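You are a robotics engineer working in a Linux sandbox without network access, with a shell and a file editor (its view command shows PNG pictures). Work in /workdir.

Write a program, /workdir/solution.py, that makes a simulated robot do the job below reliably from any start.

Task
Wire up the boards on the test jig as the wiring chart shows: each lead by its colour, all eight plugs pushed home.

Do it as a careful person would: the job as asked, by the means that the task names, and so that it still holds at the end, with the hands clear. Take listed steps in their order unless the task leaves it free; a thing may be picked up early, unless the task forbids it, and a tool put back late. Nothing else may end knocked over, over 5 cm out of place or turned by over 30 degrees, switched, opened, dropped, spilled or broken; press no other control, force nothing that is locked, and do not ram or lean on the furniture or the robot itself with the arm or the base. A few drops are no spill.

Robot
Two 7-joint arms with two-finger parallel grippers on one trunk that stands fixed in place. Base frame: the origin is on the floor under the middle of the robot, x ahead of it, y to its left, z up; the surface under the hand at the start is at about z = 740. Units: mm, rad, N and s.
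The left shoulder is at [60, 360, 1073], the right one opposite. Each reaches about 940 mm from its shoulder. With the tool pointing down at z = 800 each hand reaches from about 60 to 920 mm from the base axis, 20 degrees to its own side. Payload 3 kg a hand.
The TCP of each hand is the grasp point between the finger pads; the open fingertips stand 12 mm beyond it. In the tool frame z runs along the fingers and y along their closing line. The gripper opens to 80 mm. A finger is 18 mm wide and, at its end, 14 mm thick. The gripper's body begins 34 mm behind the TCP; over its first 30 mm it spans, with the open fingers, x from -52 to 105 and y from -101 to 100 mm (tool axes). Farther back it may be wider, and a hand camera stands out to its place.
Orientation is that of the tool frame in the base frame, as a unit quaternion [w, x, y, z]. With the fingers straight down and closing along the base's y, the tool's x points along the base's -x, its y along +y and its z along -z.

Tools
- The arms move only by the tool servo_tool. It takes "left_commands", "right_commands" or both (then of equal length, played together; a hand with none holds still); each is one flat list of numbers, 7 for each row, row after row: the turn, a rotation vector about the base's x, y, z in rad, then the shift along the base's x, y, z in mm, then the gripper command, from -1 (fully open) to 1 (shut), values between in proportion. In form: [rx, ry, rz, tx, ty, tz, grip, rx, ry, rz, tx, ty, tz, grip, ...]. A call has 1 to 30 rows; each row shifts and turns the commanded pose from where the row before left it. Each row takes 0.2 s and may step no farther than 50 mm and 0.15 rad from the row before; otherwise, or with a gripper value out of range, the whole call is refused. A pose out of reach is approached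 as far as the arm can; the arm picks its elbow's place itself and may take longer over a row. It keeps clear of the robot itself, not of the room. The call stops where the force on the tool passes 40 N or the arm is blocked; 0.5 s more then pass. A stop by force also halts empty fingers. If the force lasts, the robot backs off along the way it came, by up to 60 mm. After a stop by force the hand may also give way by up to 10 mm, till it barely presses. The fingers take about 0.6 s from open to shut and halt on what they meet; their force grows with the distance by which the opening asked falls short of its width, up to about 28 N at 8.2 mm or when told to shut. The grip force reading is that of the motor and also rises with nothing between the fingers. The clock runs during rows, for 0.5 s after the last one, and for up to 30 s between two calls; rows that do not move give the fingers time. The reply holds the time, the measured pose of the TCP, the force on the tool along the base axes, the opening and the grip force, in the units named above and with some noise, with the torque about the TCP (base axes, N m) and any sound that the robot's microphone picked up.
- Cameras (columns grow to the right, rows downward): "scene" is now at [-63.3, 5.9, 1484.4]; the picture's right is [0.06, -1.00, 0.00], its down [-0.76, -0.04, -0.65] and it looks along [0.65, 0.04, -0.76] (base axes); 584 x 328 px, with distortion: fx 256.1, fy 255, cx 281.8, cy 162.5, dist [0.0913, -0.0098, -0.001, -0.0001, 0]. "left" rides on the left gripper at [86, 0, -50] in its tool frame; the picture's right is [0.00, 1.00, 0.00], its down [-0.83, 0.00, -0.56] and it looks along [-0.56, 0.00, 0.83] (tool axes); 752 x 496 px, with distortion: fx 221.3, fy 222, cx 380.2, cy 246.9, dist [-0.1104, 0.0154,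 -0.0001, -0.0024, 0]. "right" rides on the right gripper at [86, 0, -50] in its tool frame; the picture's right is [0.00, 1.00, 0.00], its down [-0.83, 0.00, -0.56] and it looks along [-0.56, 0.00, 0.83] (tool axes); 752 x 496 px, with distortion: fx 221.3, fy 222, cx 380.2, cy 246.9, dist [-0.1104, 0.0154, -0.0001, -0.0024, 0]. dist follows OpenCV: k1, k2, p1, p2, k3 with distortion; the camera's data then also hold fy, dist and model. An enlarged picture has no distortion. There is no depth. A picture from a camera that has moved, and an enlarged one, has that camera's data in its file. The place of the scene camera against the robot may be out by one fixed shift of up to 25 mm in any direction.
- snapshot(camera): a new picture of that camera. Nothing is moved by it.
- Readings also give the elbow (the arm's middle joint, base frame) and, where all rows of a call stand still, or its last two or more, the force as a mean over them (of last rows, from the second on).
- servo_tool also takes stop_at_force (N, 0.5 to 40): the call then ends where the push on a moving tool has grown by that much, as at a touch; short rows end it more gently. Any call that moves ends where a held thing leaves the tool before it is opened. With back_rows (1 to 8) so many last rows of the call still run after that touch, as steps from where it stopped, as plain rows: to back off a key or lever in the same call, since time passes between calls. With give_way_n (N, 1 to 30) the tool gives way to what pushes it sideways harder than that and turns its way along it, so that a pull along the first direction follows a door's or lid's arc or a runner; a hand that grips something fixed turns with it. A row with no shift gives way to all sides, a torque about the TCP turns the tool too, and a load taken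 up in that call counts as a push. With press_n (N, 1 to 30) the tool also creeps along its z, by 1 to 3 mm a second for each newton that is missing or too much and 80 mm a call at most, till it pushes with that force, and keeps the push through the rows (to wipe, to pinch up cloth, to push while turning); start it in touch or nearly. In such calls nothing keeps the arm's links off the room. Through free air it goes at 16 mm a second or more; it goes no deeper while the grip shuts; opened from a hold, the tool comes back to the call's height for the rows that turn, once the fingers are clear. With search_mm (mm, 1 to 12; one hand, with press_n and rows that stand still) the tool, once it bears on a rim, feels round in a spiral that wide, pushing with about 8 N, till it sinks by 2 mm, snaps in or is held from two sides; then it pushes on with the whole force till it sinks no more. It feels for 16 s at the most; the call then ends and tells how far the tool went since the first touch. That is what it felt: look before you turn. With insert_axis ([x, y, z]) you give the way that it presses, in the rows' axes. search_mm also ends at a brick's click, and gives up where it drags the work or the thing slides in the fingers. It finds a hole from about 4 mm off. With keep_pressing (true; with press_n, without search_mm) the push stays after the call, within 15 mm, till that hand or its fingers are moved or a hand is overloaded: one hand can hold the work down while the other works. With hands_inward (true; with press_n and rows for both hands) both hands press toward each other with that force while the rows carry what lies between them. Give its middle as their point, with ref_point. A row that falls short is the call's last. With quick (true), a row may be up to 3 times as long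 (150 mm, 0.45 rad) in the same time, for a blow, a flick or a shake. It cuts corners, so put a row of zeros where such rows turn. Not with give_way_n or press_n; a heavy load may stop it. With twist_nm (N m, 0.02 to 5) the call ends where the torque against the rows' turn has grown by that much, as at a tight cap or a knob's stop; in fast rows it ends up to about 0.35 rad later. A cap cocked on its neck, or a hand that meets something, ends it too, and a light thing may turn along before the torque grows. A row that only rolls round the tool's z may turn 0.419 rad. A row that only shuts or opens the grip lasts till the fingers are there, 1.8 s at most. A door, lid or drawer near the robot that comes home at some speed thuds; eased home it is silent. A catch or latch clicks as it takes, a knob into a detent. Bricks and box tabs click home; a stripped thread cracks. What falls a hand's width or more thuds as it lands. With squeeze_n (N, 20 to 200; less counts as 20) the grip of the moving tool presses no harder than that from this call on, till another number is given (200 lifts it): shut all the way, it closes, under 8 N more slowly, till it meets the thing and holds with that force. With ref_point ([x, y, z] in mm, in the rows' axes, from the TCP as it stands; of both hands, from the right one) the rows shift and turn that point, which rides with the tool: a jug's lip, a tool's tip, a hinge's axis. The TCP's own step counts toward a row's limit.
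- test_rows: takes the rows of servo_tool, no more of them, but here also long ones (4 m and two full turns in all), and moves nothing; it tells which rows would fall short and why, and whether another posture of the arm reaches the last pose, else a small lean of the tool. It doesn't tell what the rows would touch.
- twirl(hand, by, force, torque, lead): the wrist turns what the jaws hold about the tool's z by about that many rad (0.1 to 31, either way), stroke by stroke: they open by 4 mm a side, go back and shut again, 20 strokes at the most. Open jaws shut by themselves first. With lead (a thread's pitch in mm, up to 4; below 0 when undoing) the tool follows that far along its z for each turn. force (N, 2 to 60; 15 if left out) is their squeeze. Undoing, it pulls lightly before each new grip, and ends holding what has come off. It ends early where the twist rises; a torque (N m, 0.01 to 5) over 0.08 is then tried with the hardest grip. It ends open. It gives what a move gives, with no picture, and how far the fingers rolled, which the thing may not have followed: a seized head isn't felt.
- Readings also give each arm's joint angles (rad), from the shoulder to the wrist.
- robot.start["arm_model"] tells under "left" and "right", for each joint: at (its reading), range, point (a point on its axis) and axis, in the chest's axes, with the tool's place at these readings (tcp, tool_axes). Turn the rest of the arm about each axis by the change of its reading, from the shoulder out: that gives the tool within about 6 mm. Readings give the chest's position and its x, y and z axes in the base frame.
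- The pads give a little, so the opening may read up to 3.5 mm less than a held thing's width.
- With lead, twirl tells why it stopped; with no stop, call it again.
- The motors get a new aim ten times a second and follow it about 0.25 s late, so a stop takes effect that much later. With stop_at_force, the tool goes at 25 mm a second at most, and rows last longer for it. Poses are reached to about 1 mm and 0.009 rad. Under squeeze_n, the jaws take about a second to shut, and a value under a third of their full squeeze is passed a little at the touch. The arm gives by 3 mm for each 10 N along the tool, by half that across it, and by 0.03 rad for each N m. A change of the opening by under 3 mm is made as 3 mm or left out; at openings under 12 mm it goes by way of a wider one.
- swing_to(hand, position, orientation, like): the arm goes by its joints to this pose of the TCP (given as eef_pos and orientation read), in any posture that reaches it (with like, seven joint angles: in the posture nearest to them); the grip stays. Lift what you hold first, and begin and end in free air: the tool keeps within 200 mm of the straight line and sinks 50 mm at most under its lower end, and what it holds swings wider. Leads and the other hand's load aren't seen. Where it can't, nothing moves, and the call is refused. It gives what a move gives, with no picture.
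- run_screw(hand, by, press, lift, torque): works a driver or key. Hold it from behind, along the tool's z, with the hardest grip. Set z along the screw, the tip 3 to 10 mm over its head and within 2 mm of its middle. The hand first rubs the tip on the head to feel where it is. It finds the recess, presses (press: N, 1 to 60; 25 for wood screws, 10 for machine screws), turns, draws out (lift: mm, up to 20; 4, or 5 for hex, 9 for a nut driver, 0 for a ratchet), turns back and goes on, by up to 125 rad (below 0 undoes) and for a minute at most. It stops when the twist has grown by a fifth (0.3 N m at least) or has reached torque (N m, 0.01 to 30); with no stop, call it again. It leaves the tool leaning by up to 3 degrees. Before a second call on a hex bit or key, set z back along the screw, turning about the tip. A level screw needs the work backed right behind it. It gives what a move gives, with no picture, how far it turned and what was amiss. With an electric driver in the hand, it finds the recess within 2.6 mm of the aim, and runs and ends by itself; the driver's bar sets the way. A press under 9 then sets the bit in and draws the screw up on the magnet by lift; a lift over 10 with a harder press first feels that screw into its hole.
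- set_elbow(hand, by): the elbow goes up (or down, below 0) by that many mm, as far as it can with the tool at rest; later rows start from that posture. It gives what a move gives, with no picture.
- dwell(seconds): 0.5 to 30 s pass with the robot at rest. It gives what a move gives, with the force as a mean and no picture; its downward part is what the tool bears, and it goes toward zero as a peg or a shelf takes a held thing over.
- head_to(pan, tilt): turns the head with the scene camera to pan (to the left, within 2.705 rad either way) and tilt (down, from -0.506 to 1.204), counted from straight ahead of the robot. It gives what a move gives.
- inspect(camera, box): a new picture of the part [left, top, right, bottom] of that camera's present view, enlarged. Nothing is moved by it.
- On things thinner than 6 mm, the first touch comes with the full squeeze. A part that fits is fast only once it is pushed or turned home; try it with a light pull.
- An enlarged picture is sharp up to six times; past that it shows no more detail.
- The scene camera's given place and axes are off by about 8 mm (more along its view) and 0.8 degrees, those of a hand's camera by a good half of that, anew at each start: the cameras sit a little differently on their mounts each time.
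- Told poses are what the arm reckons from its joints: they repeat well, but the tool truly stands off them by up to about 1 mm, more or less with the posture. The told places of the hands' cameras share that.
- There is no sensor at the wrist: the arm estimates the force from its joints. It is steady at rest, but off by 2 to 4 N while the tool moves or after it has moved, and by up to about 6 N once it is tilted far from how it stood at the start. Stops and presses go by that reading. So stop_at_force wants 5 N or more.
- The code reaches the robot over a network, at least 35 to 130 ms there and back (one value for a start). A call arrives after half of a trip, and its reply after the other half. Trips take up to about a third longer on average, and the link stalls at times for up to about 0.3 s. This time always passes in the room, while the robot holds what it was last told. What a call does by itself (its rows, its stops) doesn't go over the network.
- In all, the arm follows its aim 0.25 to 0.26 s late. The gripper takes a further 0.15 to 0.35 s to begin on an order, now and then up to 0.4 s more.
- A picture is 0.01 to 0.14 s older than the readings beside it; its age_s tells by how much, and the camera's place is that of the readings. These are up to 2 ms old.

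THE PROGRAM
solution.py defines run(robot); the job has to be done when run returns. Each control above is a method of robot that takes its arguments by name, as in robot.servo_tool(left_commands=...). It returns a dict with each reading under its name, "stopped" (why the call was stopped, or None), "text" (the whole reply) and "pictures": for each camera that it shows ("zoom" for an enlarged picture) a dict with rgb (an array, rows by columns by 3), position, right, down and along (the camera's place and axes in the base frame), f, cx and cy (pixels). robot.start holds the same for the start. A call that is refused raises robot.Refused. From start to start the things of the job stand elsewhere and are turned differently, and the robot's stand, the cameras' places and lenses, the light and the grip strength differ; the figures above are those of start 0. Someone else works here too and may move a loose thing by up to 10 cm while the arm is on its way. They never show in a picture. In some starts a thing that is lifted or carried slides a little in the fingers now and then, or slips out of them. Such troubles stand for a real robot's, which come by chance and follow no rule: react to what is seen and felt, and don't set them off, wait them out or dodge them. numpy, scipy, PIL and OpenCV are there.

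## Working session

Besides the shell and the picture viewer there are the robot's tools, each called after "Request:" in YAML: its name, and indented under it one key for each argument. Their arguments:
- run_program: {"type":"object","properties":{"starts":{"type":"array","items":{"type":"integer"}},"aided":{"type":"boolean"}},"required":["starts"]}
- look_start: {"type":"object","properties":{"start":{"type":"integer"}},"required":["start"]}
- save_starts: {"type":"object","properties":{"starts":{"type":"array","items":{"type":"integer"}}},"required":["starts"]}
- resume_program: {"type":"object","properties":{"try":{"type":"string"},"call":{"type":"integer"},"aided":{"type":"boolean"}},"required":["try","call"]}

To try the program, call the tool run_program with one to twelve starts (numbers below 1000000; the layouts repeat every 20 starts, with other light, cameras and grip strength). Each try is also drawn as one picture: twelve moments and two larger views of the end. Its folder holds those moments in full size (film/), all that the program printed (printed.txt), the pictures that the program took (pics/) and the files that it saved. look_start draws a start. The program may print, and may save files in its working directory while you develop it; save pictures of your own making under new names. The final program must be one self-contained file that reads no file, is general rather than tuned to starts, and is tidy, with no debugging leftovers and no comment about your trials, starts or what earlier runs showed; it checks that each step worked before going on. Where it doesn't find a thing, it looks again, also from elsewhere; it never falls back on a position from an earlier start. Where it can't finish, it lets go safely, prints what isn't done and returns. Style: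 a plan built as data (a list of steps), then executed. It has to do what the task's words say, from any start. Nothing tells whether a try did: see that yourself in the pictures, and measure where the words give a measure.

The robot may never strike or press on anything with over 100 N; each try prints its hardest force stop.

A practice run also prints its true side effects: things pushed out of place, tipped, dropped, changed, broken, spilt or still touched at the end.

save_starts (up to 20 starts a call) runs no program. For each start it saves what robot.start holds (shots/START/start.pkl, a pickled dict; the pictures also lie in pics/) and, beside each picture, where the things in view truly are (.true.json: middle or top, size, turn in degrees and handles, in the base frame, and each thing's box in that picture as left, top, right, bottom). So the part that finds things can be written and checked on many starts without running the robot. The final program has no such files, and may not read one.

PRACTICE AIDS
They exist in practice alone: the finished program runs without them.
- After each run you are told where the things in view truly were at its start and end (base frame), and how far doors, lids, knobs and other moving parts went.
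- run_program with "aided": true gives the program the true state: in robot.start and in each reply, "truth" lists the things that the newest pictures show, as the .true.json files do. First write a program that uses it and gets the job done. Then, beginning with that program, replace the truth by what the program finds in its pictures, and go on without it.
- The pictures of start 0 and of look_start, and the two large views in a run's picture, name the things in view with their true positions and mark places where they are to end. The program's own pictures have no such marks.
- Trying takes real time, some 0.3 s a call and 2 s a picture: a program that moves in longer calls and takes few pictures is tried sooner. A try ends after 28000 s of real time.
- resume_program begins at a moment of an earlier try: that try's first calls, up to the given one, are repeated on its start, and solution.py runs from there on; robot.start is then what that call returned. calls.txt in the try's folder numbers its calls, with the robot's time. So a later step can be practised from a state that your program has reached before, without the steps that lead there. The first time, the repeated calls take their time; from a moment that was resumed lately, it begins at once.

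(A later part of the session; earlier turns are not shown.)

```bash
cd /workdir; cat src/a_head.py src/e_hand.py
```

```text
"""Wire up the boards on the test jig as the wiring chart shows.

Each hand calibrates its camera on the jig's sockets, and the chart is read.
Then the plugs go in one by one: find them from above, choose one that lies
free, take it by its sides, see how it sits in the fingers, and push it home.
All lengths are in mm, angles in rad, places in the robot's base frame.
"""
from collections import Counter
from dataclasses import dataclass, field
from functools import cached_property, lru_cache
from itertools import permutations

import cv2
import numpy as np
from scipy.optimize import least_squares
from scipy.spatial.transform import Rotation

# The jig: each socket's place along the row (to the left of its middle) and its kind.
SOCKETS = {
    "A": (267.5, "barrel"), "B": (197.5, "barrel"), "C": (147.5, "barrel"),
    "D": (97.5, "barrel"), "E": (39.5, "barrel"), "F": (-8.5, "jack"),
    "G": (-56.5, "jack"), "H": (-104.5, "flat"), "J": (-177.5, "flat"),
    "K": (-267.5, "jack"),
}
HOLE_SIZE = {"barrel": (6.3, 6.3), "jack": (4.3, 4.3), "flat": (16.3, 6.2)}
HOLE_HEIGHT = 31.7          # of the sockets' axes over the table
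TABLE_Z = 740.0             # first guess; each hand measures it with the jig
ROOM_AHEAD, ROOM_ASIDE = 115.0, 480.0       # how far from the row's middle a low hand may stand

# The leads: hue range in degrees, least saturation, kind of plug, width of its body, length of its pin.
LEADS = {
    "yellow": dict(hue=(35, 68), vivid=0.4, kind="barrel", width=14.0, pin=10.0),
    "orange": dict(hue=(5, 31), vivid=0.5, kind="barrel", width=14.0, pin=10.0),
    "blue": dict(hue=(210, 240), vivid=0.4, kind="flat", width=21.0, pin=9.0),
    "green": dict(hue=(100, 165), vivid=0.28, kind="jack", width=14.0, pin=14.0),
}
BODY_LENGTH, BODY_HEIGHT, BODY_ROUNDING = 30.0, 14.0, 3.35
SLEEVE_LENGTH, SLEEVE_RADII = 10.0, (4.15, 2.9)
CORD_RADIUS, CORD_LENGTH = 2.2, 310.0

# The robot.
SIDE = {"left": 1, "right": -1}
SHOULDER = np.array([60.0, 360.0])
REACH = 795.0               # from the shoulder, seen from above, with the fingers down
WRIST_RANGE = 2.7           # either way from the middle of its range
HAND_CORNERS = np.array([[x, y, 0.0] for x in (-105, 52) for y in (-101, 101)])
FINGERTIP = 12.0            # beyond the TCP
FINGER_WIDTH, FINGER_THICKNESS = 18.0, 14.0
UP = np.array([0.0, 0.0, 1.0])

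# Handling. A grip is the TCP's place along the plug and over its axis; the high grips
# keep the fingertips over cords that lie flat, and the tail grips serve to pull a plug clear.
BODY_GRIPS = [(-2.0, 7.0), (-6.0, 7.0), (2.5, 7.0), (-2.0, 10.0), (-6.0, 10.0), (2.5, 10.0)]
TAIL_GRIPS = [(-14.0, 7.0), (-25.0, 7.0), (-14.0, 10.0), (-25.0, 10.0), (-35.0, 6.5), (-45.0, 6.5)]
FINGER_GAP = 3.0            # on each side of a plug, before the fingers shut
CARRY_HEIGHT = 58.0         # of the TCP over the table
MOST_PITCH = 0.22           # of the tool, near the table and the jig
TOUCH_FORCE, SEATING_FORCE = 14.0, 29.0
HOME_SLACK = 1.6            # at most, between a plug's tail and where it is when the plug is home
MOST_ATTEMPTS = 7           # for each socket


class Trouble(Exception):
    """A step did not work out; the message says how."""


# ---------------------------------------------------------------- geometry

def turned(yaw=0.0, pitch=0.0, roll=0.0):
    """Axes whose x heads along yaw and rises by pitch."""
    return Rotation.from_euler("xyz", [roll, -pitch, yaw]).as_matrix()


def fingers_down(yaw=0.0, pitch=0.0):
    """The tool's axes with the fingers down and the camera looking along yaw."""
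    return turned(yaw, pitch) @ np.diag([-1.0, 1.0, -1.0])


def heading(direction):
    return float(np.arctan2(direction[1], direction[0]))


def wrapped(angle):
    return (angle + np.pi) % (2 * np.pi) - np.pi


def disc(diameter):
    size = int(diameter) | 1
    return cv2.getStructuringElement(cv2.MORPH_ELLIPSE, (size, size))


class View:
    """A picture with its camera; mount corrects the camera's told place and axes."""

    def __init__(self, picture, mount=None):
        self.picture = picture
        self.rgb = picture["rgb"]
        self.focal = np.array([picture["f"], picture.get("fy", picture["f"])], float)
        self.centre = np.array([picture["cx"], picture["cy"]], float)
        self.dist = np.array(picture.get("dist", np.zeros(5)), float)
        told = np.array([picture["right"], picture["down"], picture["along"]], float).T
        u, _, vt = np.linalg.svd(told)
        self.told_axes = u @ vt
        self.remount(np.zeros(6) if mount is None else mount)

    @cached_property
    def masks(self):
        return colour_masks(self.rgb)

    def remount(self, mount):
        self.place = np.array(self.picture["position"], float) + self.told_axes @ mount[:3]
        self.axes = self.told_axes @ Rotation.from_rotvec(mount[3:]).as_matrix()

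    def project(self, points):
        local = (np.asarray(points, float) - self.place) @ self.axes
        depth = np.maximum(local[..., 2], 1e-3)
        x, y = local[..., 0] / depth, local[..., 1] / depth
        if self.dist.any():
            k1, k2, p1, p2, k3 = self.dist
            r2 = np.minimum(x * x + y * y, 9.0)
            radial = 1 + k1 * r2 + k2 * r2 ** 2 + k3 * r2 ** 3
            x, y = (x * radial + 2 * p1 * x * y + p2 * (r2 + 2 * x * x),
                    y * radial + p1 * (r2 + 2 * y * y) + 2 * p2 * x * y)
        return np.stack([x, y], -1) * self.focal + self.centre

    def on_plane(self, pixels, point, normal):
        """Where the rays through pixels of an enlarged picture meet a plane."""
        flat = (np.asarray(pixels, float) - self.centre) / self.focal
        rays = np.concatenate([flat, np.ones(flat.shape[:-1] + (1,))], -1) @ self.axes.T
        return self.place + rays * ((point - self.place) @ normal / (rays @ normal))[..., None]

    def scale(self, point):
        """Pixels to the mm at a point."""
        return self.focal[0] / max((point - self.place) @ self.axes[:, 2], 1.0)

    def shows(self, points, margin=0):
        pixels = self.project(points)
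        size = np.array(self.rgb.shape[1::-1])
        return np.all((pixels >= margin) & (pixels <= size - 1 - margin), -1)

    def sample(self, image, points):
        """The values of an image of this view at a grid of points."""
        pixels = self.project(points).astype(np.float32)
        return cv2.remap(image, pixels[..., 0], pixels[..., 1], cv2.INTER_LINEAR)


# ---------------------------------------------------------------- the robot

class Rig:
    """The robot and its latest readings."""

    def __init__(self, robot):
        self.robot = robot
        self.readings = robot.start
        self.hands = {name: Hand(self, name) for name in SIDE}
        self.active = self.hands["left"]

    def zoom(self, camera, whole, points, mount=None):
        """An enlarged picture that holds the points; whole is the camera's full view as it stands."""
        pixels = whole.project(np.reshape(points, (-1, 3)))
        size = np.array(whole.rgb.shape[1::-1])
        low = np.clip(pixels.min(0), 0, size - 40)
        high = np.clip(pixels.max(0), low + 30, size)
        reply = self.robot.inspect(camera=camera, box=[int(v) for v in (*low, *high)])
        return View(reply["pictures"]["zoom"], mount)

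    def take_turn(self, hand):
        """Clear the way for one hand."""
        for other in self.hands.values():
            if other is not hand:
                other.park()
        self.active = hand
        return hand


class Hand:
    """One arm with its gripper and camera, and the jig as that arm measures it."""

    def __init__(self, rig, name):
        self.rig, self.name, self.side = rig, name, SIDE[name]
        self.mount, self.jig = np.zeros(6), None
        self.grip, self.yaw, self.held = -1.0, 0.0, None
        self.lens = rig.readings["pictures"][name]
        told = View(self.lens)
        self.eye, self.eye_axes = (told.place - self.place) @ self.axes, self.axes.T @ told.axes

    @property
    def place(self):
        return np.array(self.rig.readings[self.name + "_eef_pos"], float)

    @property
    def axes(self):
        return Rotation.from_quat(np.roll(self.rig.readings[self.name + "_orientation"], -1)).as_matrix()

    @property
    def angles(self):
        """Yaw, pitch and roll; the yaw is counted on past half a turn."""
        roll, dip, yaw = Rotation.from_matrix(self.axes @ fingers_down().T).as_euler("xyz")
        return np.array([self.yaw + wrapped(yaw - self.yaw), -dip, roll])

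    @property
    def opening(self):
        return self.rig.readings[self.name + "_opening"]

    @property
    def stopped(self):
        return self.rig.readings["stopped"]

    @property
    def shoulder(self):
        return np.array([SHOULDER[0], SHOULDER[1] * self.side])

    def spare_reach(self, place):
        return REACH - np.linalg.norm(place[..., :2] - self.shoulder, axis=-1)

    def wrist_yaw(self, yaw):
        """The same heading, counted from the middle of the wrist's range."""
        middle = -0.9 * self.side
        return middle + wrapped(yaw - middle)

    def ease(self, plug):
        """How well the hand gets at a plug; below zero it doesn't."""
        spare_turn = WRIST_RANGE - abs(self.wrist_yaw(plug.yaw) + 0.9 * self.side)
        return min(self.spare_reach(plug.place), 400 * spare_turn)

    def send(self, rows, **options):
        """Play rows of turn and shift; gives the reply's text."""
        text = ""
        for first in range(0, len(rows), 30):
            commands = [float(v) for row in rows[first:first + 30] for v in (*row, self.grip)]
            self.rig.readings = self.rig.robot.servo_tool(**{self.name + "_commands": commands}, **options)
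            self.yaw = self.angles[0]
            text += self.rig.readings["text"]
            if self.stopped:
                break
        return text

    def go(self, *stops, pace=45.0, rest=0, **options):
        """Move freely through stops of (place, yaw) or (place, yaw, pitch), then stand for rest rows."""
        place, angles, axes, rows = self.place, self.angles, self.axes, []
        for target, yaw, *pitch in stops:
            change = np.array([yaw, pitch[0] if pitch else 0.0, 0.0]) - angles
            count = int(np.ceil(max(np.linalg.norm(target - place) / pace, np.abs(change).sum() / 0.14, 1)))
            for _ in range(count):
                angles = angles + change / count
                before, axes = axes, turned(*angles) @ fingers_down()
                rows.append([*Rotation.from_matrix(axes @ before.T).as_rotvec(), *(target - place) / count])
            place = target
        self.yaw = (self.yaw + angles[0]) / 2
        self.send(rows + [[0.0] * 6] * rest, **options)
        if self.stopped:
            raise Trouble(f"the {self.name} hand was stopped: {self.stopped}")

    def shift(self, by, pace=45.0, rest=0, **options):
        """Move along a line on which the hand may meet something; gives the reply's text."""
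        count = max(int(np.ceil(np.linalg.norm(by) / pace)), 1)
        return self.send([[0.0, 0.0, 0.0, *np.asarray(by) / count]] * count + [[0.0] * 6] * rest, **options)

    def set_opening(self, width, wait=True):
        self.grip = float(np.clip(1 - width / 40, -1, 1))
        if wait:
            self.send([[0.0] * 6] * 3)

    def rise(self, height):
        if self.place[2] < height - 3:
            self.shift((height - self.place[2]) * UP, pace=30.0)

    def tuck_elbow(self):
        """High in free air, swing the elbow a little inward, away from whatever stands beside the bench."""
        joints = np.array(self.rig.readings[self.name + "_joint angles"], float)
        swivel = joints[2] + 0.25 * self.side
        if abs(swivel) > 0.2 and self.place[2] > TABLE_Z + 180:
            joints[[0, 2]] += swivel, -swivel
            self.rig.readings = self.rig.robot.swing_to(
                hand=self.name, position=self.place.tolist(),
                orientation=list(self.rig.readings[self.name + "_orientation"]), like=joints.tolist())

    def park(self):
        spot = np.array([480.0, 360.0 * self.side, 1050.0])
        if np.linalg.norm(self.place - spot) > 10:
            self.rise(TABLE_Z + 110)
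            self.go((spot, 0.0))
            self.tuck_elbow()

    def put_eye(self, eye, yaw=0.0, pitch=0.0):
        """Bring the camera to a place, or as near as the arm and the room allow, and let it come to rest."""
        place = eye - fingers_down(yaw, pitch) @ self.eye
        if self.jig is not None:
            ahead, left, _ = self.jig.local(place + HAND_CORNERS @ turned(yaw).T).T
            place -= self.jig.axes @ [max(ahead.max() - ROOM_AHEAD, 0.0),
                                      max(left.max() - ROOM_ASIDE, 0.0) + min(left.min() + ROOM_ASIDE, 0.0), 0.0]
        place[:2] += (place[:2] - self.shoulder) * min(self.spare_reach(place), 0.0) / REACH
        self.go((place, yaw, pitch), rest=2)
        self.tuck_elbow()

    def look(self, points):
        axes = self.axes @ self.eye_axes
        whole = dict(self.lens, position=self.place + self.axes @ self.eye,
                     right=axes[:, 0], down=axes[:, 1], along=axes[:, 2])
        return self.rig.zoom(self.name, View(whole, self.mount), points, self.mount)


def box_round(middle, axes, half):
    """The corners and edge middles of a box."""
    signs = np.array([[x, y, z] for x in (-1, 0, 1) for y in (-1, 0, 1) for z in (-1, 1)])
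    return middle + (signs * half) @ axes.T


def find_jig(hand):
    """Look along the bench for the row of sockets; gives a first jig and the sightings."""
    height = TABLE_Z + HOLE_HEIGHT
    for x, y, z in ((350, 70, 950), (450, 0, 920), (280, 140, 930), (520, 100, 960)):
        eye = np.array([x, y * hand.side, z], float)
        hand.put_eye(eye, pitch=0.4)
        sightings = []
        for left in (150.0, -150.0):
            view = hand.look(box_round(np.array([x + 360, left + y * hand.side / 2, height]), np.eye(3), [130, 170, 15]))
            sightings.append((view, find_holes(view, height)))
        holes = [hole for _, holes in sightings for hole in holes if hole[2][0] < x + 650]
        jig = match_row(holes, view.place) if len(holes) > 4 else None
        if jig is not None:
            return jig, sightings
    raise Trouble("the jig was not found")


def calibrate(hand):
    """Measure the jig, and how the hand's camera sits on its mount, from views with different turns."""
    hand.set_opening(80, wait=False)
    jig, sightings = find_jig(hand)
    views = [(0.0, 0.45, 170, 150), (0.55, 0.2, 160, 150), (0.0, 0.0, 140, 130), (-0.55, 0.2, 160, 130),
             (-0.4, 0.35, 190, 60), (0.4, 0.35, 190, 60), (0.0, 0.2, 190, 200)]
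    for count, (yaw, pitch, distance, left) in enumerate(views, 1):
        target = jig.at(0.0, left * hand.side)
        along = fingers_down(jig.yaw + yaw, pitch) @ hand.eye_axes[:, 2]
        hand.put_eye(target - distance * along, jig.yaw + yaw, pitch)
        view = hand.look(box_round(target, jig.axes, [10, 0.75 * distance, 15]))
        sightings.append((view, find_holes(view, jig.middle[2], jig.yaw)))
        if count >= 4:
            found, mount, agreeing = adjust(sightings, jig, np.zeros(6))
            if sum(n >= 3 for n in agreeing[2:]) >= 4:
                hand.jig, hand.mount = found, mount
                return
    raise Trouble(f"the {hand.name} camera could not be calibrated on the jig")


def read_wiring(rig):
    """Read the chart with the head's camera, failing that with a hand's."""
    hand = rig.hands["right"]
    jig = hand.jig
    corners = chart_sheet(jig, 20.0)
    hand.park()
    whole = View(rig.robot.snapshot(camera="scene")["pictures"]["scene"])
    wiring = read_chart(rig.zoom("scene", whole, corners), jig)
    for back, left in ((280, 0), (340, -70), (240, 50)):
        if wiring is None:
            hand.put_eye(jig.at(-back, left, 210), jig.yaw, 0.6)
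            wiring = read_chart(hand.look(corners), jig)
    if wiring is None:
        raise Trouble("the wiring chart could not be read")
    return wiring
```

```bash
cd /workdir; cat src/f_handle.py src/g_plan.py
```

```text
# ---------------------------------------------------------------- handling a plug

def look_from_both_sides(hand, plug):
    hand.set_opening(80, wait=False)
    views = []
    for side in (1, -1):
        hand.put_eye(plug.place + turned(plug.yaw) @ [-40.0, 65.0 * side, 125.0], hand.wrist_yaw(plug.yaw))
        views.append(hand.look(box_round(plug.at([-15.0, 0.0, 0.0]), plug.axes, [55, 45, 15])))
    return views


def measure_lying(hand, plug):
    """A plug on the table as it lies now, and the views that show it."""
    views = look_from_both_sides(hand, plug)
    guesses = [found for _, found in lying_plugs(views[-1], hand.jig, plug.colour)
               if np.linalg.norm(found.place - plug.place) < 20] + [plug]
    raised = [guesses[0].moved([0, 0, up, 0, dip, 0]) for up, dip in ((5, 0), (4, 0.2), (4, -0.2), (10, 0))]
    plug, agreement = best_fit(views, guesses + raised, [5, 5, 4, 0.2, 0.2, 0.2])
    if agreement < 0.45:
        raise Trouble(f"the {plug.colour} plug is not where it was seen")
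    return plug, views


def measure_socketed(hand, letter, colour):
    """The plug whose pin is in a socket (None if there is none), and the views that show it."""
    seated = hand.jig.seated(letter, colour)
    views = look_from_both_sides(hand, seated)
    guesses = [seated.moved([-out, 0, 0, 0, 0, 0]) for out in (0, 4, 8, 12)]
    plug, agreement = best_fit(views, guesses, [5, 2, 2, 0.1, 0.1, 0.1])
    return (plug if agreement > 0.45 and in_socket(hand.jig, plug, letter) else None), views


def in_socket(jig, plug, letter):
    depth, left, up = jig.local(plug.tip)
    return depth > 0.5 and np.hypot(left - SOCKETS[letter][0], up) < 4


def is_home(jig, plug, letter):
    """A plug that has snapped in sits flush and straight; a loose one stands out or sags."""
    tail = [-BODY_LENGTH / 2 - SLEEVE_LENGTH, 0.0, 0.0]
    return np.linalg.norm(plug.at(tail) - jig.seated(letter, plug.colour).at(tail)) < HOME_SLACK


def hover(hand, plug, views):
    """Stand over a plug, ready to take it. Gives the plug, looked at once more, and its surroundings."""
    hand.set_opening(plug.width + 2 * FINGER_GAP, wait=False)
    over = np.append(plug.place[:2], hand.jig.table + CARRY_HEIGHT + 8)
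    hand.go((over, hand.wrist_yaw(plug.yaw)), rest=2)
    view = hand.look(box_round(plug.at([-15.0, 0.0, 0.0]), plug.axes, [45, 40, 15]))
    again, agreement = fit_plug([view], plug, [3, 3, 0.5, 0.02, 0.02, 0.1])
    if agreement < 0.35 or np.linalg.norm(again.place - plug.place) > 3:
        raise Trouble(f"the {plug.colour} plug has moved")
    plug, _ = fit_plug(views + [view], plug, [3, 3, 3, 0.2, 0.2, 0.2])
    return plug, Surroundings(views + [view], hand.jig, plug)


def take(hand, plug, grip):
    """Come down round a plug and shut the fingers on it."""
    along, lift = grip
    yaw, pitch = hand.wrist_yaw(plug.yaw), float(np.clip(plug.pitch, -MOST_PITCH, MOST_PITCH))
    pitch *= abs(pitch) > 0.06
    place = plug.at([along, 0.0, 0.0]) + turned(yaw, pitch)[:, 2] * lift
    place[2] = max(place[2], hand.jig.table + FINGERTIP + 1.2 + FINGER_WIDTH / 2 * abs(pitch))
    hand.go((np.append(place[:2], hand.jig.table + CARRY_HEIGHT), yaw, pitch))
    hand.go((place + 14 * UP, yaw, pitch), stop_at_force=TOUCH_FORCE - 3)
    hand.shift(place - hand.place, rest=1, stop_at_force=TOUCH_FORCE - 3)
    if hand.place[2] > place[2] + 3.5:
        raise Trouble(f"the fingers met something over the {plug.colour} plug")
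    hand.set_opening(0)
    least = plug.width - 3 if along > -BODY_LENGTH / 2 else 1.0
    if not least < hand.opening < plug.width + 1.2:
        raise Trouble(f"the fingers did not shut on the {plug.colour} plug alone")
    hand.held = Plug(plug.colour, plug.place, turned(hand.angles[0], plug.pitch)).within(hand)
    hand.held.place[1] = 0.0


def release(hand):
    """Open the fingers a little and lift them away."""
    if hand.grip > 0.9:
        hand.set_opening(hand.opening + 2 * FINGER_GAP + 1)
    hand.held = None
    hand.rise(hand.jig.table + CARRY_HEIGHT + 20)


def carry(hand, place, yaw):
    """Lift the held plug over the others and bring the TCP over a place."""
    height = hand.jig.table + CARRY_HEIGHT
    hand.go((np.append(hand.place[:2], height), *hand.angles[:2]), (np.append(place[:2], height), yaw),
            stop_at_force=TOUCH_FORCE)


def put_down(hand):
    """Lay the held plug on the table, clear of the jig, and let go of it."""
    jig = hand.jig
    overhang = jig.local(hand.held.out_of(hand).tip)[0] + 30
    if overhang > 0:
        hand.shift(-overhang * jig.axes[:, 0], stop_at_force=TOUCH_FORCE)
    drop = min(hand.held.out_of(hand).place[2] - BODY_HEIGHT / 2, hand.place[2] - FINGERTIP - 1) - jig.table
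    hand.shift(-(drop - 0.5) * UP, stop_at_force=TOUCH_FORCE - 4)
    release(hand)


def sight_held(hand, also):
    """See how the plug sits in the fingers, in a picture that holds some other points too."""
    guess = hand.held.out_of(hand)
    if hand.opening < guess.width - 3:
        raise Trouble(f"the {guess.colour} plug has slipped from the fingers")
    view = hand.look(np.vstack([box_round(guess.place, guess.axes, [30, 16, 12]), also]))

    def beside_fingers(points):
        local = (points - hand.place) @ hand.axes
        return (local[:, 0] > FINGER_WIDTH / 2 + 1.5) | (np.abs(local[:, 1]) < guess.width / 2 - 1.5)

    guesses = [guess.moved([along, 0, up, 0, dip, 0])
               for dip in (0, 0.25, -0.25, 0.5, -0.5) for along, up in ((0, 0), (-5, 0), (5, 0), (0, -4))]
    plug, agreement = best_fit([view], guesses, [6, 1, 5, 0.01, 0.2, 0.01], beside_fingers)
    if agreement < 0.55:
        raise Trouble(f"the {guess.colour} plug was not made out in the fingers")
    hand.held = plug.within(hand)
    return view


def aim(hand, tip):
    """The stop at which the held plug lies along the sockets' axis with its tip at a place."""
    pitch = hand.angles[1] - hand.held.out_of(hand).pitch
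    if abs(pitch) > MOST_PITCH + 0.05:
        raise Trouble(f"the {hand.held.colour} plug sits askew in the fingers")
    return tip - fingers_down(hand.jig.yaw, pitch) @ hand.held.tip, hand.jig.yaw, pitch


def sight_hole(hand, letter):
    """Hold the plug some way before its socket, and see both in one picture. Gives the hole's place."""
    jig, hole = hand.jig, hand.jig.hole(letter)
    hand.go(aim(hand, hole - 26 * jig.axes[:, 0]), rest=2, stop_at_force=TOUCH_FORCE)
    view = sight_held(hand, box_round(hole, jig.axes, [1, 18, 14]))
    seen = [view.on_plane(pixel, hole, jig.axes[:, 0]) for pixel, _, _ in find_holes(view, hole[2], jig.yaw)]
    return min((place for place in seen if np.linalg.norm(place - hole) < 3.5),
               key=lambda place: np.linalg.norm(place - hole), default=hole)


def line_up(hand, hole):
    """Bring the plug's tip just before a hole."""
    forward = hand.jig.axes[:, 0]
    hand.go(aim(hand, hole - 13 * forward), rest=1, stop_at_force=TOUCH_FORCE)
    sight_held(hand, [hole])
    for standoff in (8.0, 3.5):
        hand.go(aim(hand, hole - standoff * forward), rest=1)
    if (hand.held.place @ fingers_down())[0] < FINGER_WIDTH / 2 - BODY_LENGTH / 2 + 0.8:
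        raise Trouble(f"the {hand.held.colour} plug sits too far back in the fingers")


def standing_out(hand):
    """How far the held plug's body is from the sockets' faces."""
    return hand.held.pin - hand.jig.local(hand.held.out_of(hand).tip)[0]


def push(hand):
    """Feel the held plug into the hole before it and press it home; True if it was heard to snap."""
    forward = hand.jig.axes[:, 0]
    heard = hand.shift((standing_out(hand) + 4) * forward, pace=3.0, stop_at_force=TOUCH_FORCE)
    if "snap" not in heard and standing_out(hand) < hand.held.pin - 2.2:
        heard = hand.shift((standing_out(hand) + 11) * forward, pace=3.0, stop_at_force=SEATING_FORCE)
    return "snap" in heard


def withdraw(hand):
    """Draw the held plug straight back till its tip is clear of the jig."""
    hand.shift((standing_out(hand) - hand.held.pin - 15) * hand.jig.axes[:, 0], pace=4.0, stop_at_force=SEATING_FORCE)
    if hand.stopped:
        raise Trouble(f"the {hand.held.colour} plug did not come out")


def insert(hand, letter):
    """Push the held plug home from before its socket, aiming a little differently after each miss."""
    offsets = (0, 0), (0, 0), (0, 1.0), (0, -1.0), (1.0, 0), (-1.0, 0)
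    for attempt, (left, up) in enumerate(offsets):
        line_up(hand, sight_hole(hand, letter) + hand.jig.axes @ [0.0, left, up])
        if push(hand) or attempt > 1 and standing_out(hand) < 1:
            return
        withdraw(hand)
    raise Trouble(f"the {hand.held.colour} plug did not go into {letter}")


# ---------------------------------------------------------------- the plan

@dataclass
class Job:
    """What is to be done and how far it has got."""
    rig: Rig
    colours: dict = field(default_factory=dict)         # the colour that belongs in each socket
    checked: set = field(default_factory=set)           # sockets whose plug was seen home since a lead last moved
    attempts: Counter = field(default_factory=Counter)
    set_aside: Counter = field(default_factory=Counter)


@dataclass
class Bench:
    """What a survey found: the plugs in sockets and those on the table, by the socket they belong in."""
    jig: Jig
    socketed: dict
    loose: dict
    clutter: dict           # for each colour, points of the table that its lead covers


@dataclass
class Step:
    """An action gives True if it has left the leads as they were."""
    action: object
    hand: Hand
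    letter: str = None
    plug: Plug = None
    spot: np.ndarray = None


def survey(job):
    """Look over the table from above, and from other places while a plug is missing."""
    hand = job.rig.active
    jig, views, found = hand.jig, [], {colour: [] for colour in LEADS}
    hand.set_opening(80, wait=False)
    for ahead, left, up in ((-200, 30, 300), (-170, 200, 230), (-170, -130, 230), (-260, 0, 200)):
        hand.put_eye(jig.at(ahead, left * hand.side, up), jig.yaw, -0.25)
        for middle in (175, -175):
            views.append(hand.look(box_round(jig.at(-150, middle, -20), jig.axes, [150, 225, 12])))
            for colour in LEADS:
                found[colour] += lying_plugs(views[-1], jig, colour)
        socketed = {letter: jig.seated(letter, colour) for letter, colour in job.colours.items()}
        socketed = {letter: plug for letter, plug in socketed.items()
                    if max(shows_colour(view, plug.moved([-4, 0, 0, 0, 0, 0])) for view in views) > 0.7}
        loose = {}
        for colour in LEADS:
            letters = [letter for letter in SOCKETS if job.colours.get(letter) == colour and letter not in socketed]
            plugs = []
            for _, plug in sorted(found[colour], key=lambda pair: -pair[0]):
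                if all(np.linalg.norm(plug.place - other.place) > 13 for other in plugs):
                    plugs.append(plug)
            loose.update(zip(letters, sorted(plugs[:len(letters)], key=lambda plug: -jig.local(plug.place)[1])))
        if len(socketed) + len(loose) == len(job.colours):
            break
    grid = table_grid(jig, CORD_RADIUS, 3.0)
    clutter = {colour: grid[sum(view.sample(view.masks[colour].astype(np.float32), grid) for view in views[:2]) > 0.5]
               for colour in LEADS}
    return Bench(jig, socketed, loose, clutter)


def hanging_loop(job, jig, colour):
    """How a lead's cord will lie, seen from above, once both its plugs are home."""
    first, second = (jig.seated(letter, colour) for letter in job.colours if job.colours[letter] == colour)
    share = np.linspace(0, 1, 50)[:, None]
    weights = np.hstack([(1 - share) ** 3, 3 * share * (1 - share) ** 2, 3 * share ** 2 * (1 - share), share ** 3])
    for bulge in range(40, 300, 5):
        path = weights @ [plug.at([-25.0 - back, 0.0, 0.0])
                          for plug, back in ((first, 0), (first, bulge), (second, bulge), (second, 0))]
        if np.linalg.norm(np.diff(path, axis=0), axis=1).sum() > CORD_LENGTH:
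            break
    return path


def nearness(places, paths, width):
    """For each place, 1 where it lies on a point of the paths, falling to 0 beyond width."""
    points = np.concatenate([np.empty((0, 3)), *paths])
    gaps = np.linalg.norm(places[..., None, :2] - points[:, :2], axis=-1)
    return np.exp(-(gaps.min(-1, initial=np.inf) / width) ** 2)


def order_leads(job, bench, waiting, loops):
    """The order of the leads in which the fewest plugs come to lie under a cord before their turn."""
    def haste(letter):
        begun = any(plug.colour == job.colours[letter] for plug in bench.socketed.values())
        handy = hand_for(job, bench.loose[letter]) is job.rig.active
        return 0.6 * begun + 0.01 * handy - 0.15 * job.attempts[letter]

    def cost(order):
        return sum(nearness(bench.loose[letter].place, [loops[c] for c in order[:k]], 40) + k * haste(letter)
                   for k, colour in enumerate(order) for letter in waiting[colour])

    return min(permutations(waiting), key=cost)


def order_ends(job, bench, letters, cords):
    """Which plug of a lead goes first: the more crowded one, unless its cord would drag or cover the other."""
    def cost(order):
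        first, second = bench.loose[order[0]], bench.loose[order[-1]]
        behind = np.array([bench.jig.at(-back, SOCKETS[order[0]][0]) for back in range(40, 140, 10)])
        dragging = max(np.linalg.norm(second.place - behind[0]) / CORD_LENGTH - 0.7, 0.0)
        return (nearness(second.place, cords, 70) + 0.5 * nearness(second.place, [behind], 40) + 2 * dragging
                - nearness(first.place, cords, 70) + 0.2 * job.attempts[order[0]])

    return min(permutations(letters), key=cost)


def hand_for(job, *plugs):
    return max(job.rig.hands.values(), key=lambda hand: min(hand.ease(plug) for plug in plugs))


def free_spot(job, bench, letter, cords):
    """A place for a plug to wait: close by, within reach, clear of other leads, and on its own side of its mate."""
    jig, plug = bench.jig, bench.loose[letter]
    spots = np.array([jig.at(ahead, left, BODY_HEIGHT / 2 - HOLE_HEIGHT)
                      for ahead in range(-220, -59, 10) for left in range(-310, 311, 10)])
    others = [points for colour, points in bench.clutter.items() if colour != plug.colour]
    hands = hand_for(job, plug), hand_for(job, jig.seated(letter, plug.colour))
    cost = (1.5 * nearness(spots, cords, 45) + nearness(spots, others, 25) + np.linalg.norm(spots - plug.place, axis=1) / 400
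            + 10 * sum(hand.spare_reach(spots) < 15 for hand in hands))
    for name, mate in bench.loose.items():
        if mate.colour == plug.colour and name != letter:
            apart = (spots - mate.place) @ jig.axes[:, 1] * np.sign(SOCKETS[letter][0] - SOCKETS[name][0])
            cost += np.clip((50 - apart) / 30, 0, 1.5)
    return spots[cost.argmin()]


def make_plan(job, bench):
    """The steps from the bench as it is to the finished job."""
    jig, waiting, plan = bench.jig, {}, []
    for letter, plug in bench.loose.items():
        if job.attempts[letter] < MOST_ATTEMPTS:
            waiting.setdefault(plug.colour, []).append(letter)
    loops = {colour: hanging_loop(job, jig, colour) for colour in LEADS}
    laid = [loops[colour] for colour in LEADS if colour not in waiting]
    order = order_leads(job, bench, waiting, loops)
    for k, colour in enumerate(order):
        cords = laid + [loops[earlier] for earlier in order[:k]]
        for letter in (letter for later in order[k + 1:] for letter in waiting[later]):
            plug = bench.loose[letter]
            if nearness(plug.place, [loops[colour]], 40) > 0.35 and not job.set_aside[letter] and job.colours[letter] not in \
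                    [other.colour for other in bench.socketed.values()]:
                spot = free_spot(job, bench, letter, laid + [loops[c] for c in order[:order.index(plug.colour)]])
                plan.append(Step(move_aside, hand_for(job, plug), letter, plug, spot))
        for letter in order_ends(job, bench, waiting[colour], cords):
            plug, seated = bench.loose[letter], jig.seated(letter, colour)
            hand = hand_for(job, seated, plug)
            if min(hand.ease(plug), hand.ease(seated)) < 0:
                plan.append(Step(move_aside, hand_for(job, plug), letter, plug, free_spot(job, bench, letter, cords)))
            plan.append(Step(plug_in, hand, letter, plug))
    letters = sorted([*bench.socketed, *sum(waiting.values(), [])], reverse=job.rig.active.side < 0)
    return plan + [Step(make_sure, hand_for(job, jig.seated(letter, job.colours[letter])), letter) for letter in letters]


# ---------------------------------------------------------------- the steps

def pull_clear(hand, plug, grip):
    """Draw a plug backward from under or beside what crowds it."""
    take(hand, plug, grip)
    room = hand.jig.local(plug.place)[0] + 255
    hand.shift(7 * UP)
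    hand.shift(-np.clip(room, 15, 55) * turned(plug.yaw)[:, 0], pace=2.5, stop_at_force=6.0)
    hand.shift(-6 * UP, stop_at_force=TOUCH_FORCE)
    release(hand)


def pick_up(job, step):
    """Take a loose plug by its body. If there is no room for that, pull it clear and give False."""
    job.attempts[step.letter] += 1
    job.checked.clear()
    plug, around = hover(step.hand, *measure_lying(step.hand, step.plug))
    grip = around.freest(BODY_GRIPS)
    if around.hindrance(grip) >= 1 and (job.attempts[step.letter] + around.cord_behind) % 2:
        pull_clear(step.hand, plug, around.freest(TAIL_GRIPS))
        return False
    take(step.hand, plug, grip)
    return True


def move_aside(job, step):
    job.set_aside[step.letter] += 1
    if pick_up(job, step):
        carry(step.hand, step.spot, step.hand.jig.yaw)
        put_down(step.hand)
    return False


def plug_in(job, step):
    hand = step.hand
    if pick_up(job, step):
        carry(hand, hand.jig.at(-55.0, SOCKETS[step.letter][0]), hand.jig.yaw)
        insert(hand, step.letter)
        release(hand)
    return False


def make_sure(job, step):
    """See that a plug is home; if it isn't, take it out and put it in afresh."""
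    hand, letter = step.hand, step.letter
    plug, views = measure_socketed(hand, letter, job.colours[letter])
    if plug is not None and is_home(hand.jig, plug, letter):
        job.checked.add(letter)
        return True
    if job.attempts[letter] >= MOST_ATTEMPTS:
        return True
    job.attempts[letter] += 1
    job.checked.clear()
    if plug is None:
        raise Trouble(f"no plug was made out in {letter}")
    take(hand, hover(hand, plug, views)[0], BODY_GRIPS[0])
    withdraw(hand)
    insert(hand, letter)
    release(hand)
    return False


def measure_jig(job, step):
    calibrate(step.hand)
    return True


def learn_wiring(job, step):
    job.colours = {letter: colour for colour, letters in read_wiring(job.rig).items() for letter in letters}
    return True


def let_go(hand):
    """Leave whatever the hand holds in its socket or on the table, and rise."""
    if hand.jig is None:
        return
    if hand.held is not None and hand.opening > 1:
        plug = hand.held.out_of(hand)
        if not any(in_socket(hand.jig, plug, letter) and hand.jig.local(plug.tip)[0] > 3 for letter in SOCKETS):
            put_down(hand)
    release(hand)


def execute(job, plan):
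    """Take the steps until one has moved a lead or failed; True if the plan was seen through."""
    for step in plan:
        try:
            job.rig.take_turn(step.hand)
            if not step.action(job, step):
                return False
        except (Trouble, job.rig.robot.Refused) as trouble:
            print(f"Taking stock again: {trouble}")
            let_go(step.hand)
            return False
    return True


def run(robot):
    job = Job(Rig(robot))
    left, right = job.rig.hands.values()
    preparation = [Step(measure_jig, left), Step(measure_jig, right), Step(learn_wiring, right)]
    try:
        if any(execute(job, preparation) for _ in range(3)):
            any(execute(job, make_plan(job, survey(job))) for _ in range(40))
    except (Trouble, robot.Refused) as trouble:
        print(f"Stopping: {trouble}")
    for hand in (left, right):
        let_go(hand)
        hand.park()
    undone = [f"{colour} in {letter}" for letter, colour in job.colours.items() if letter not in job.checked]
    if not job.colours:
        print("Not done: no lead is plugged in.")
    elif undone:
        print("Not done: " + ", ".join(undone))
    else:
        print("All eight plugs are home.")
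```

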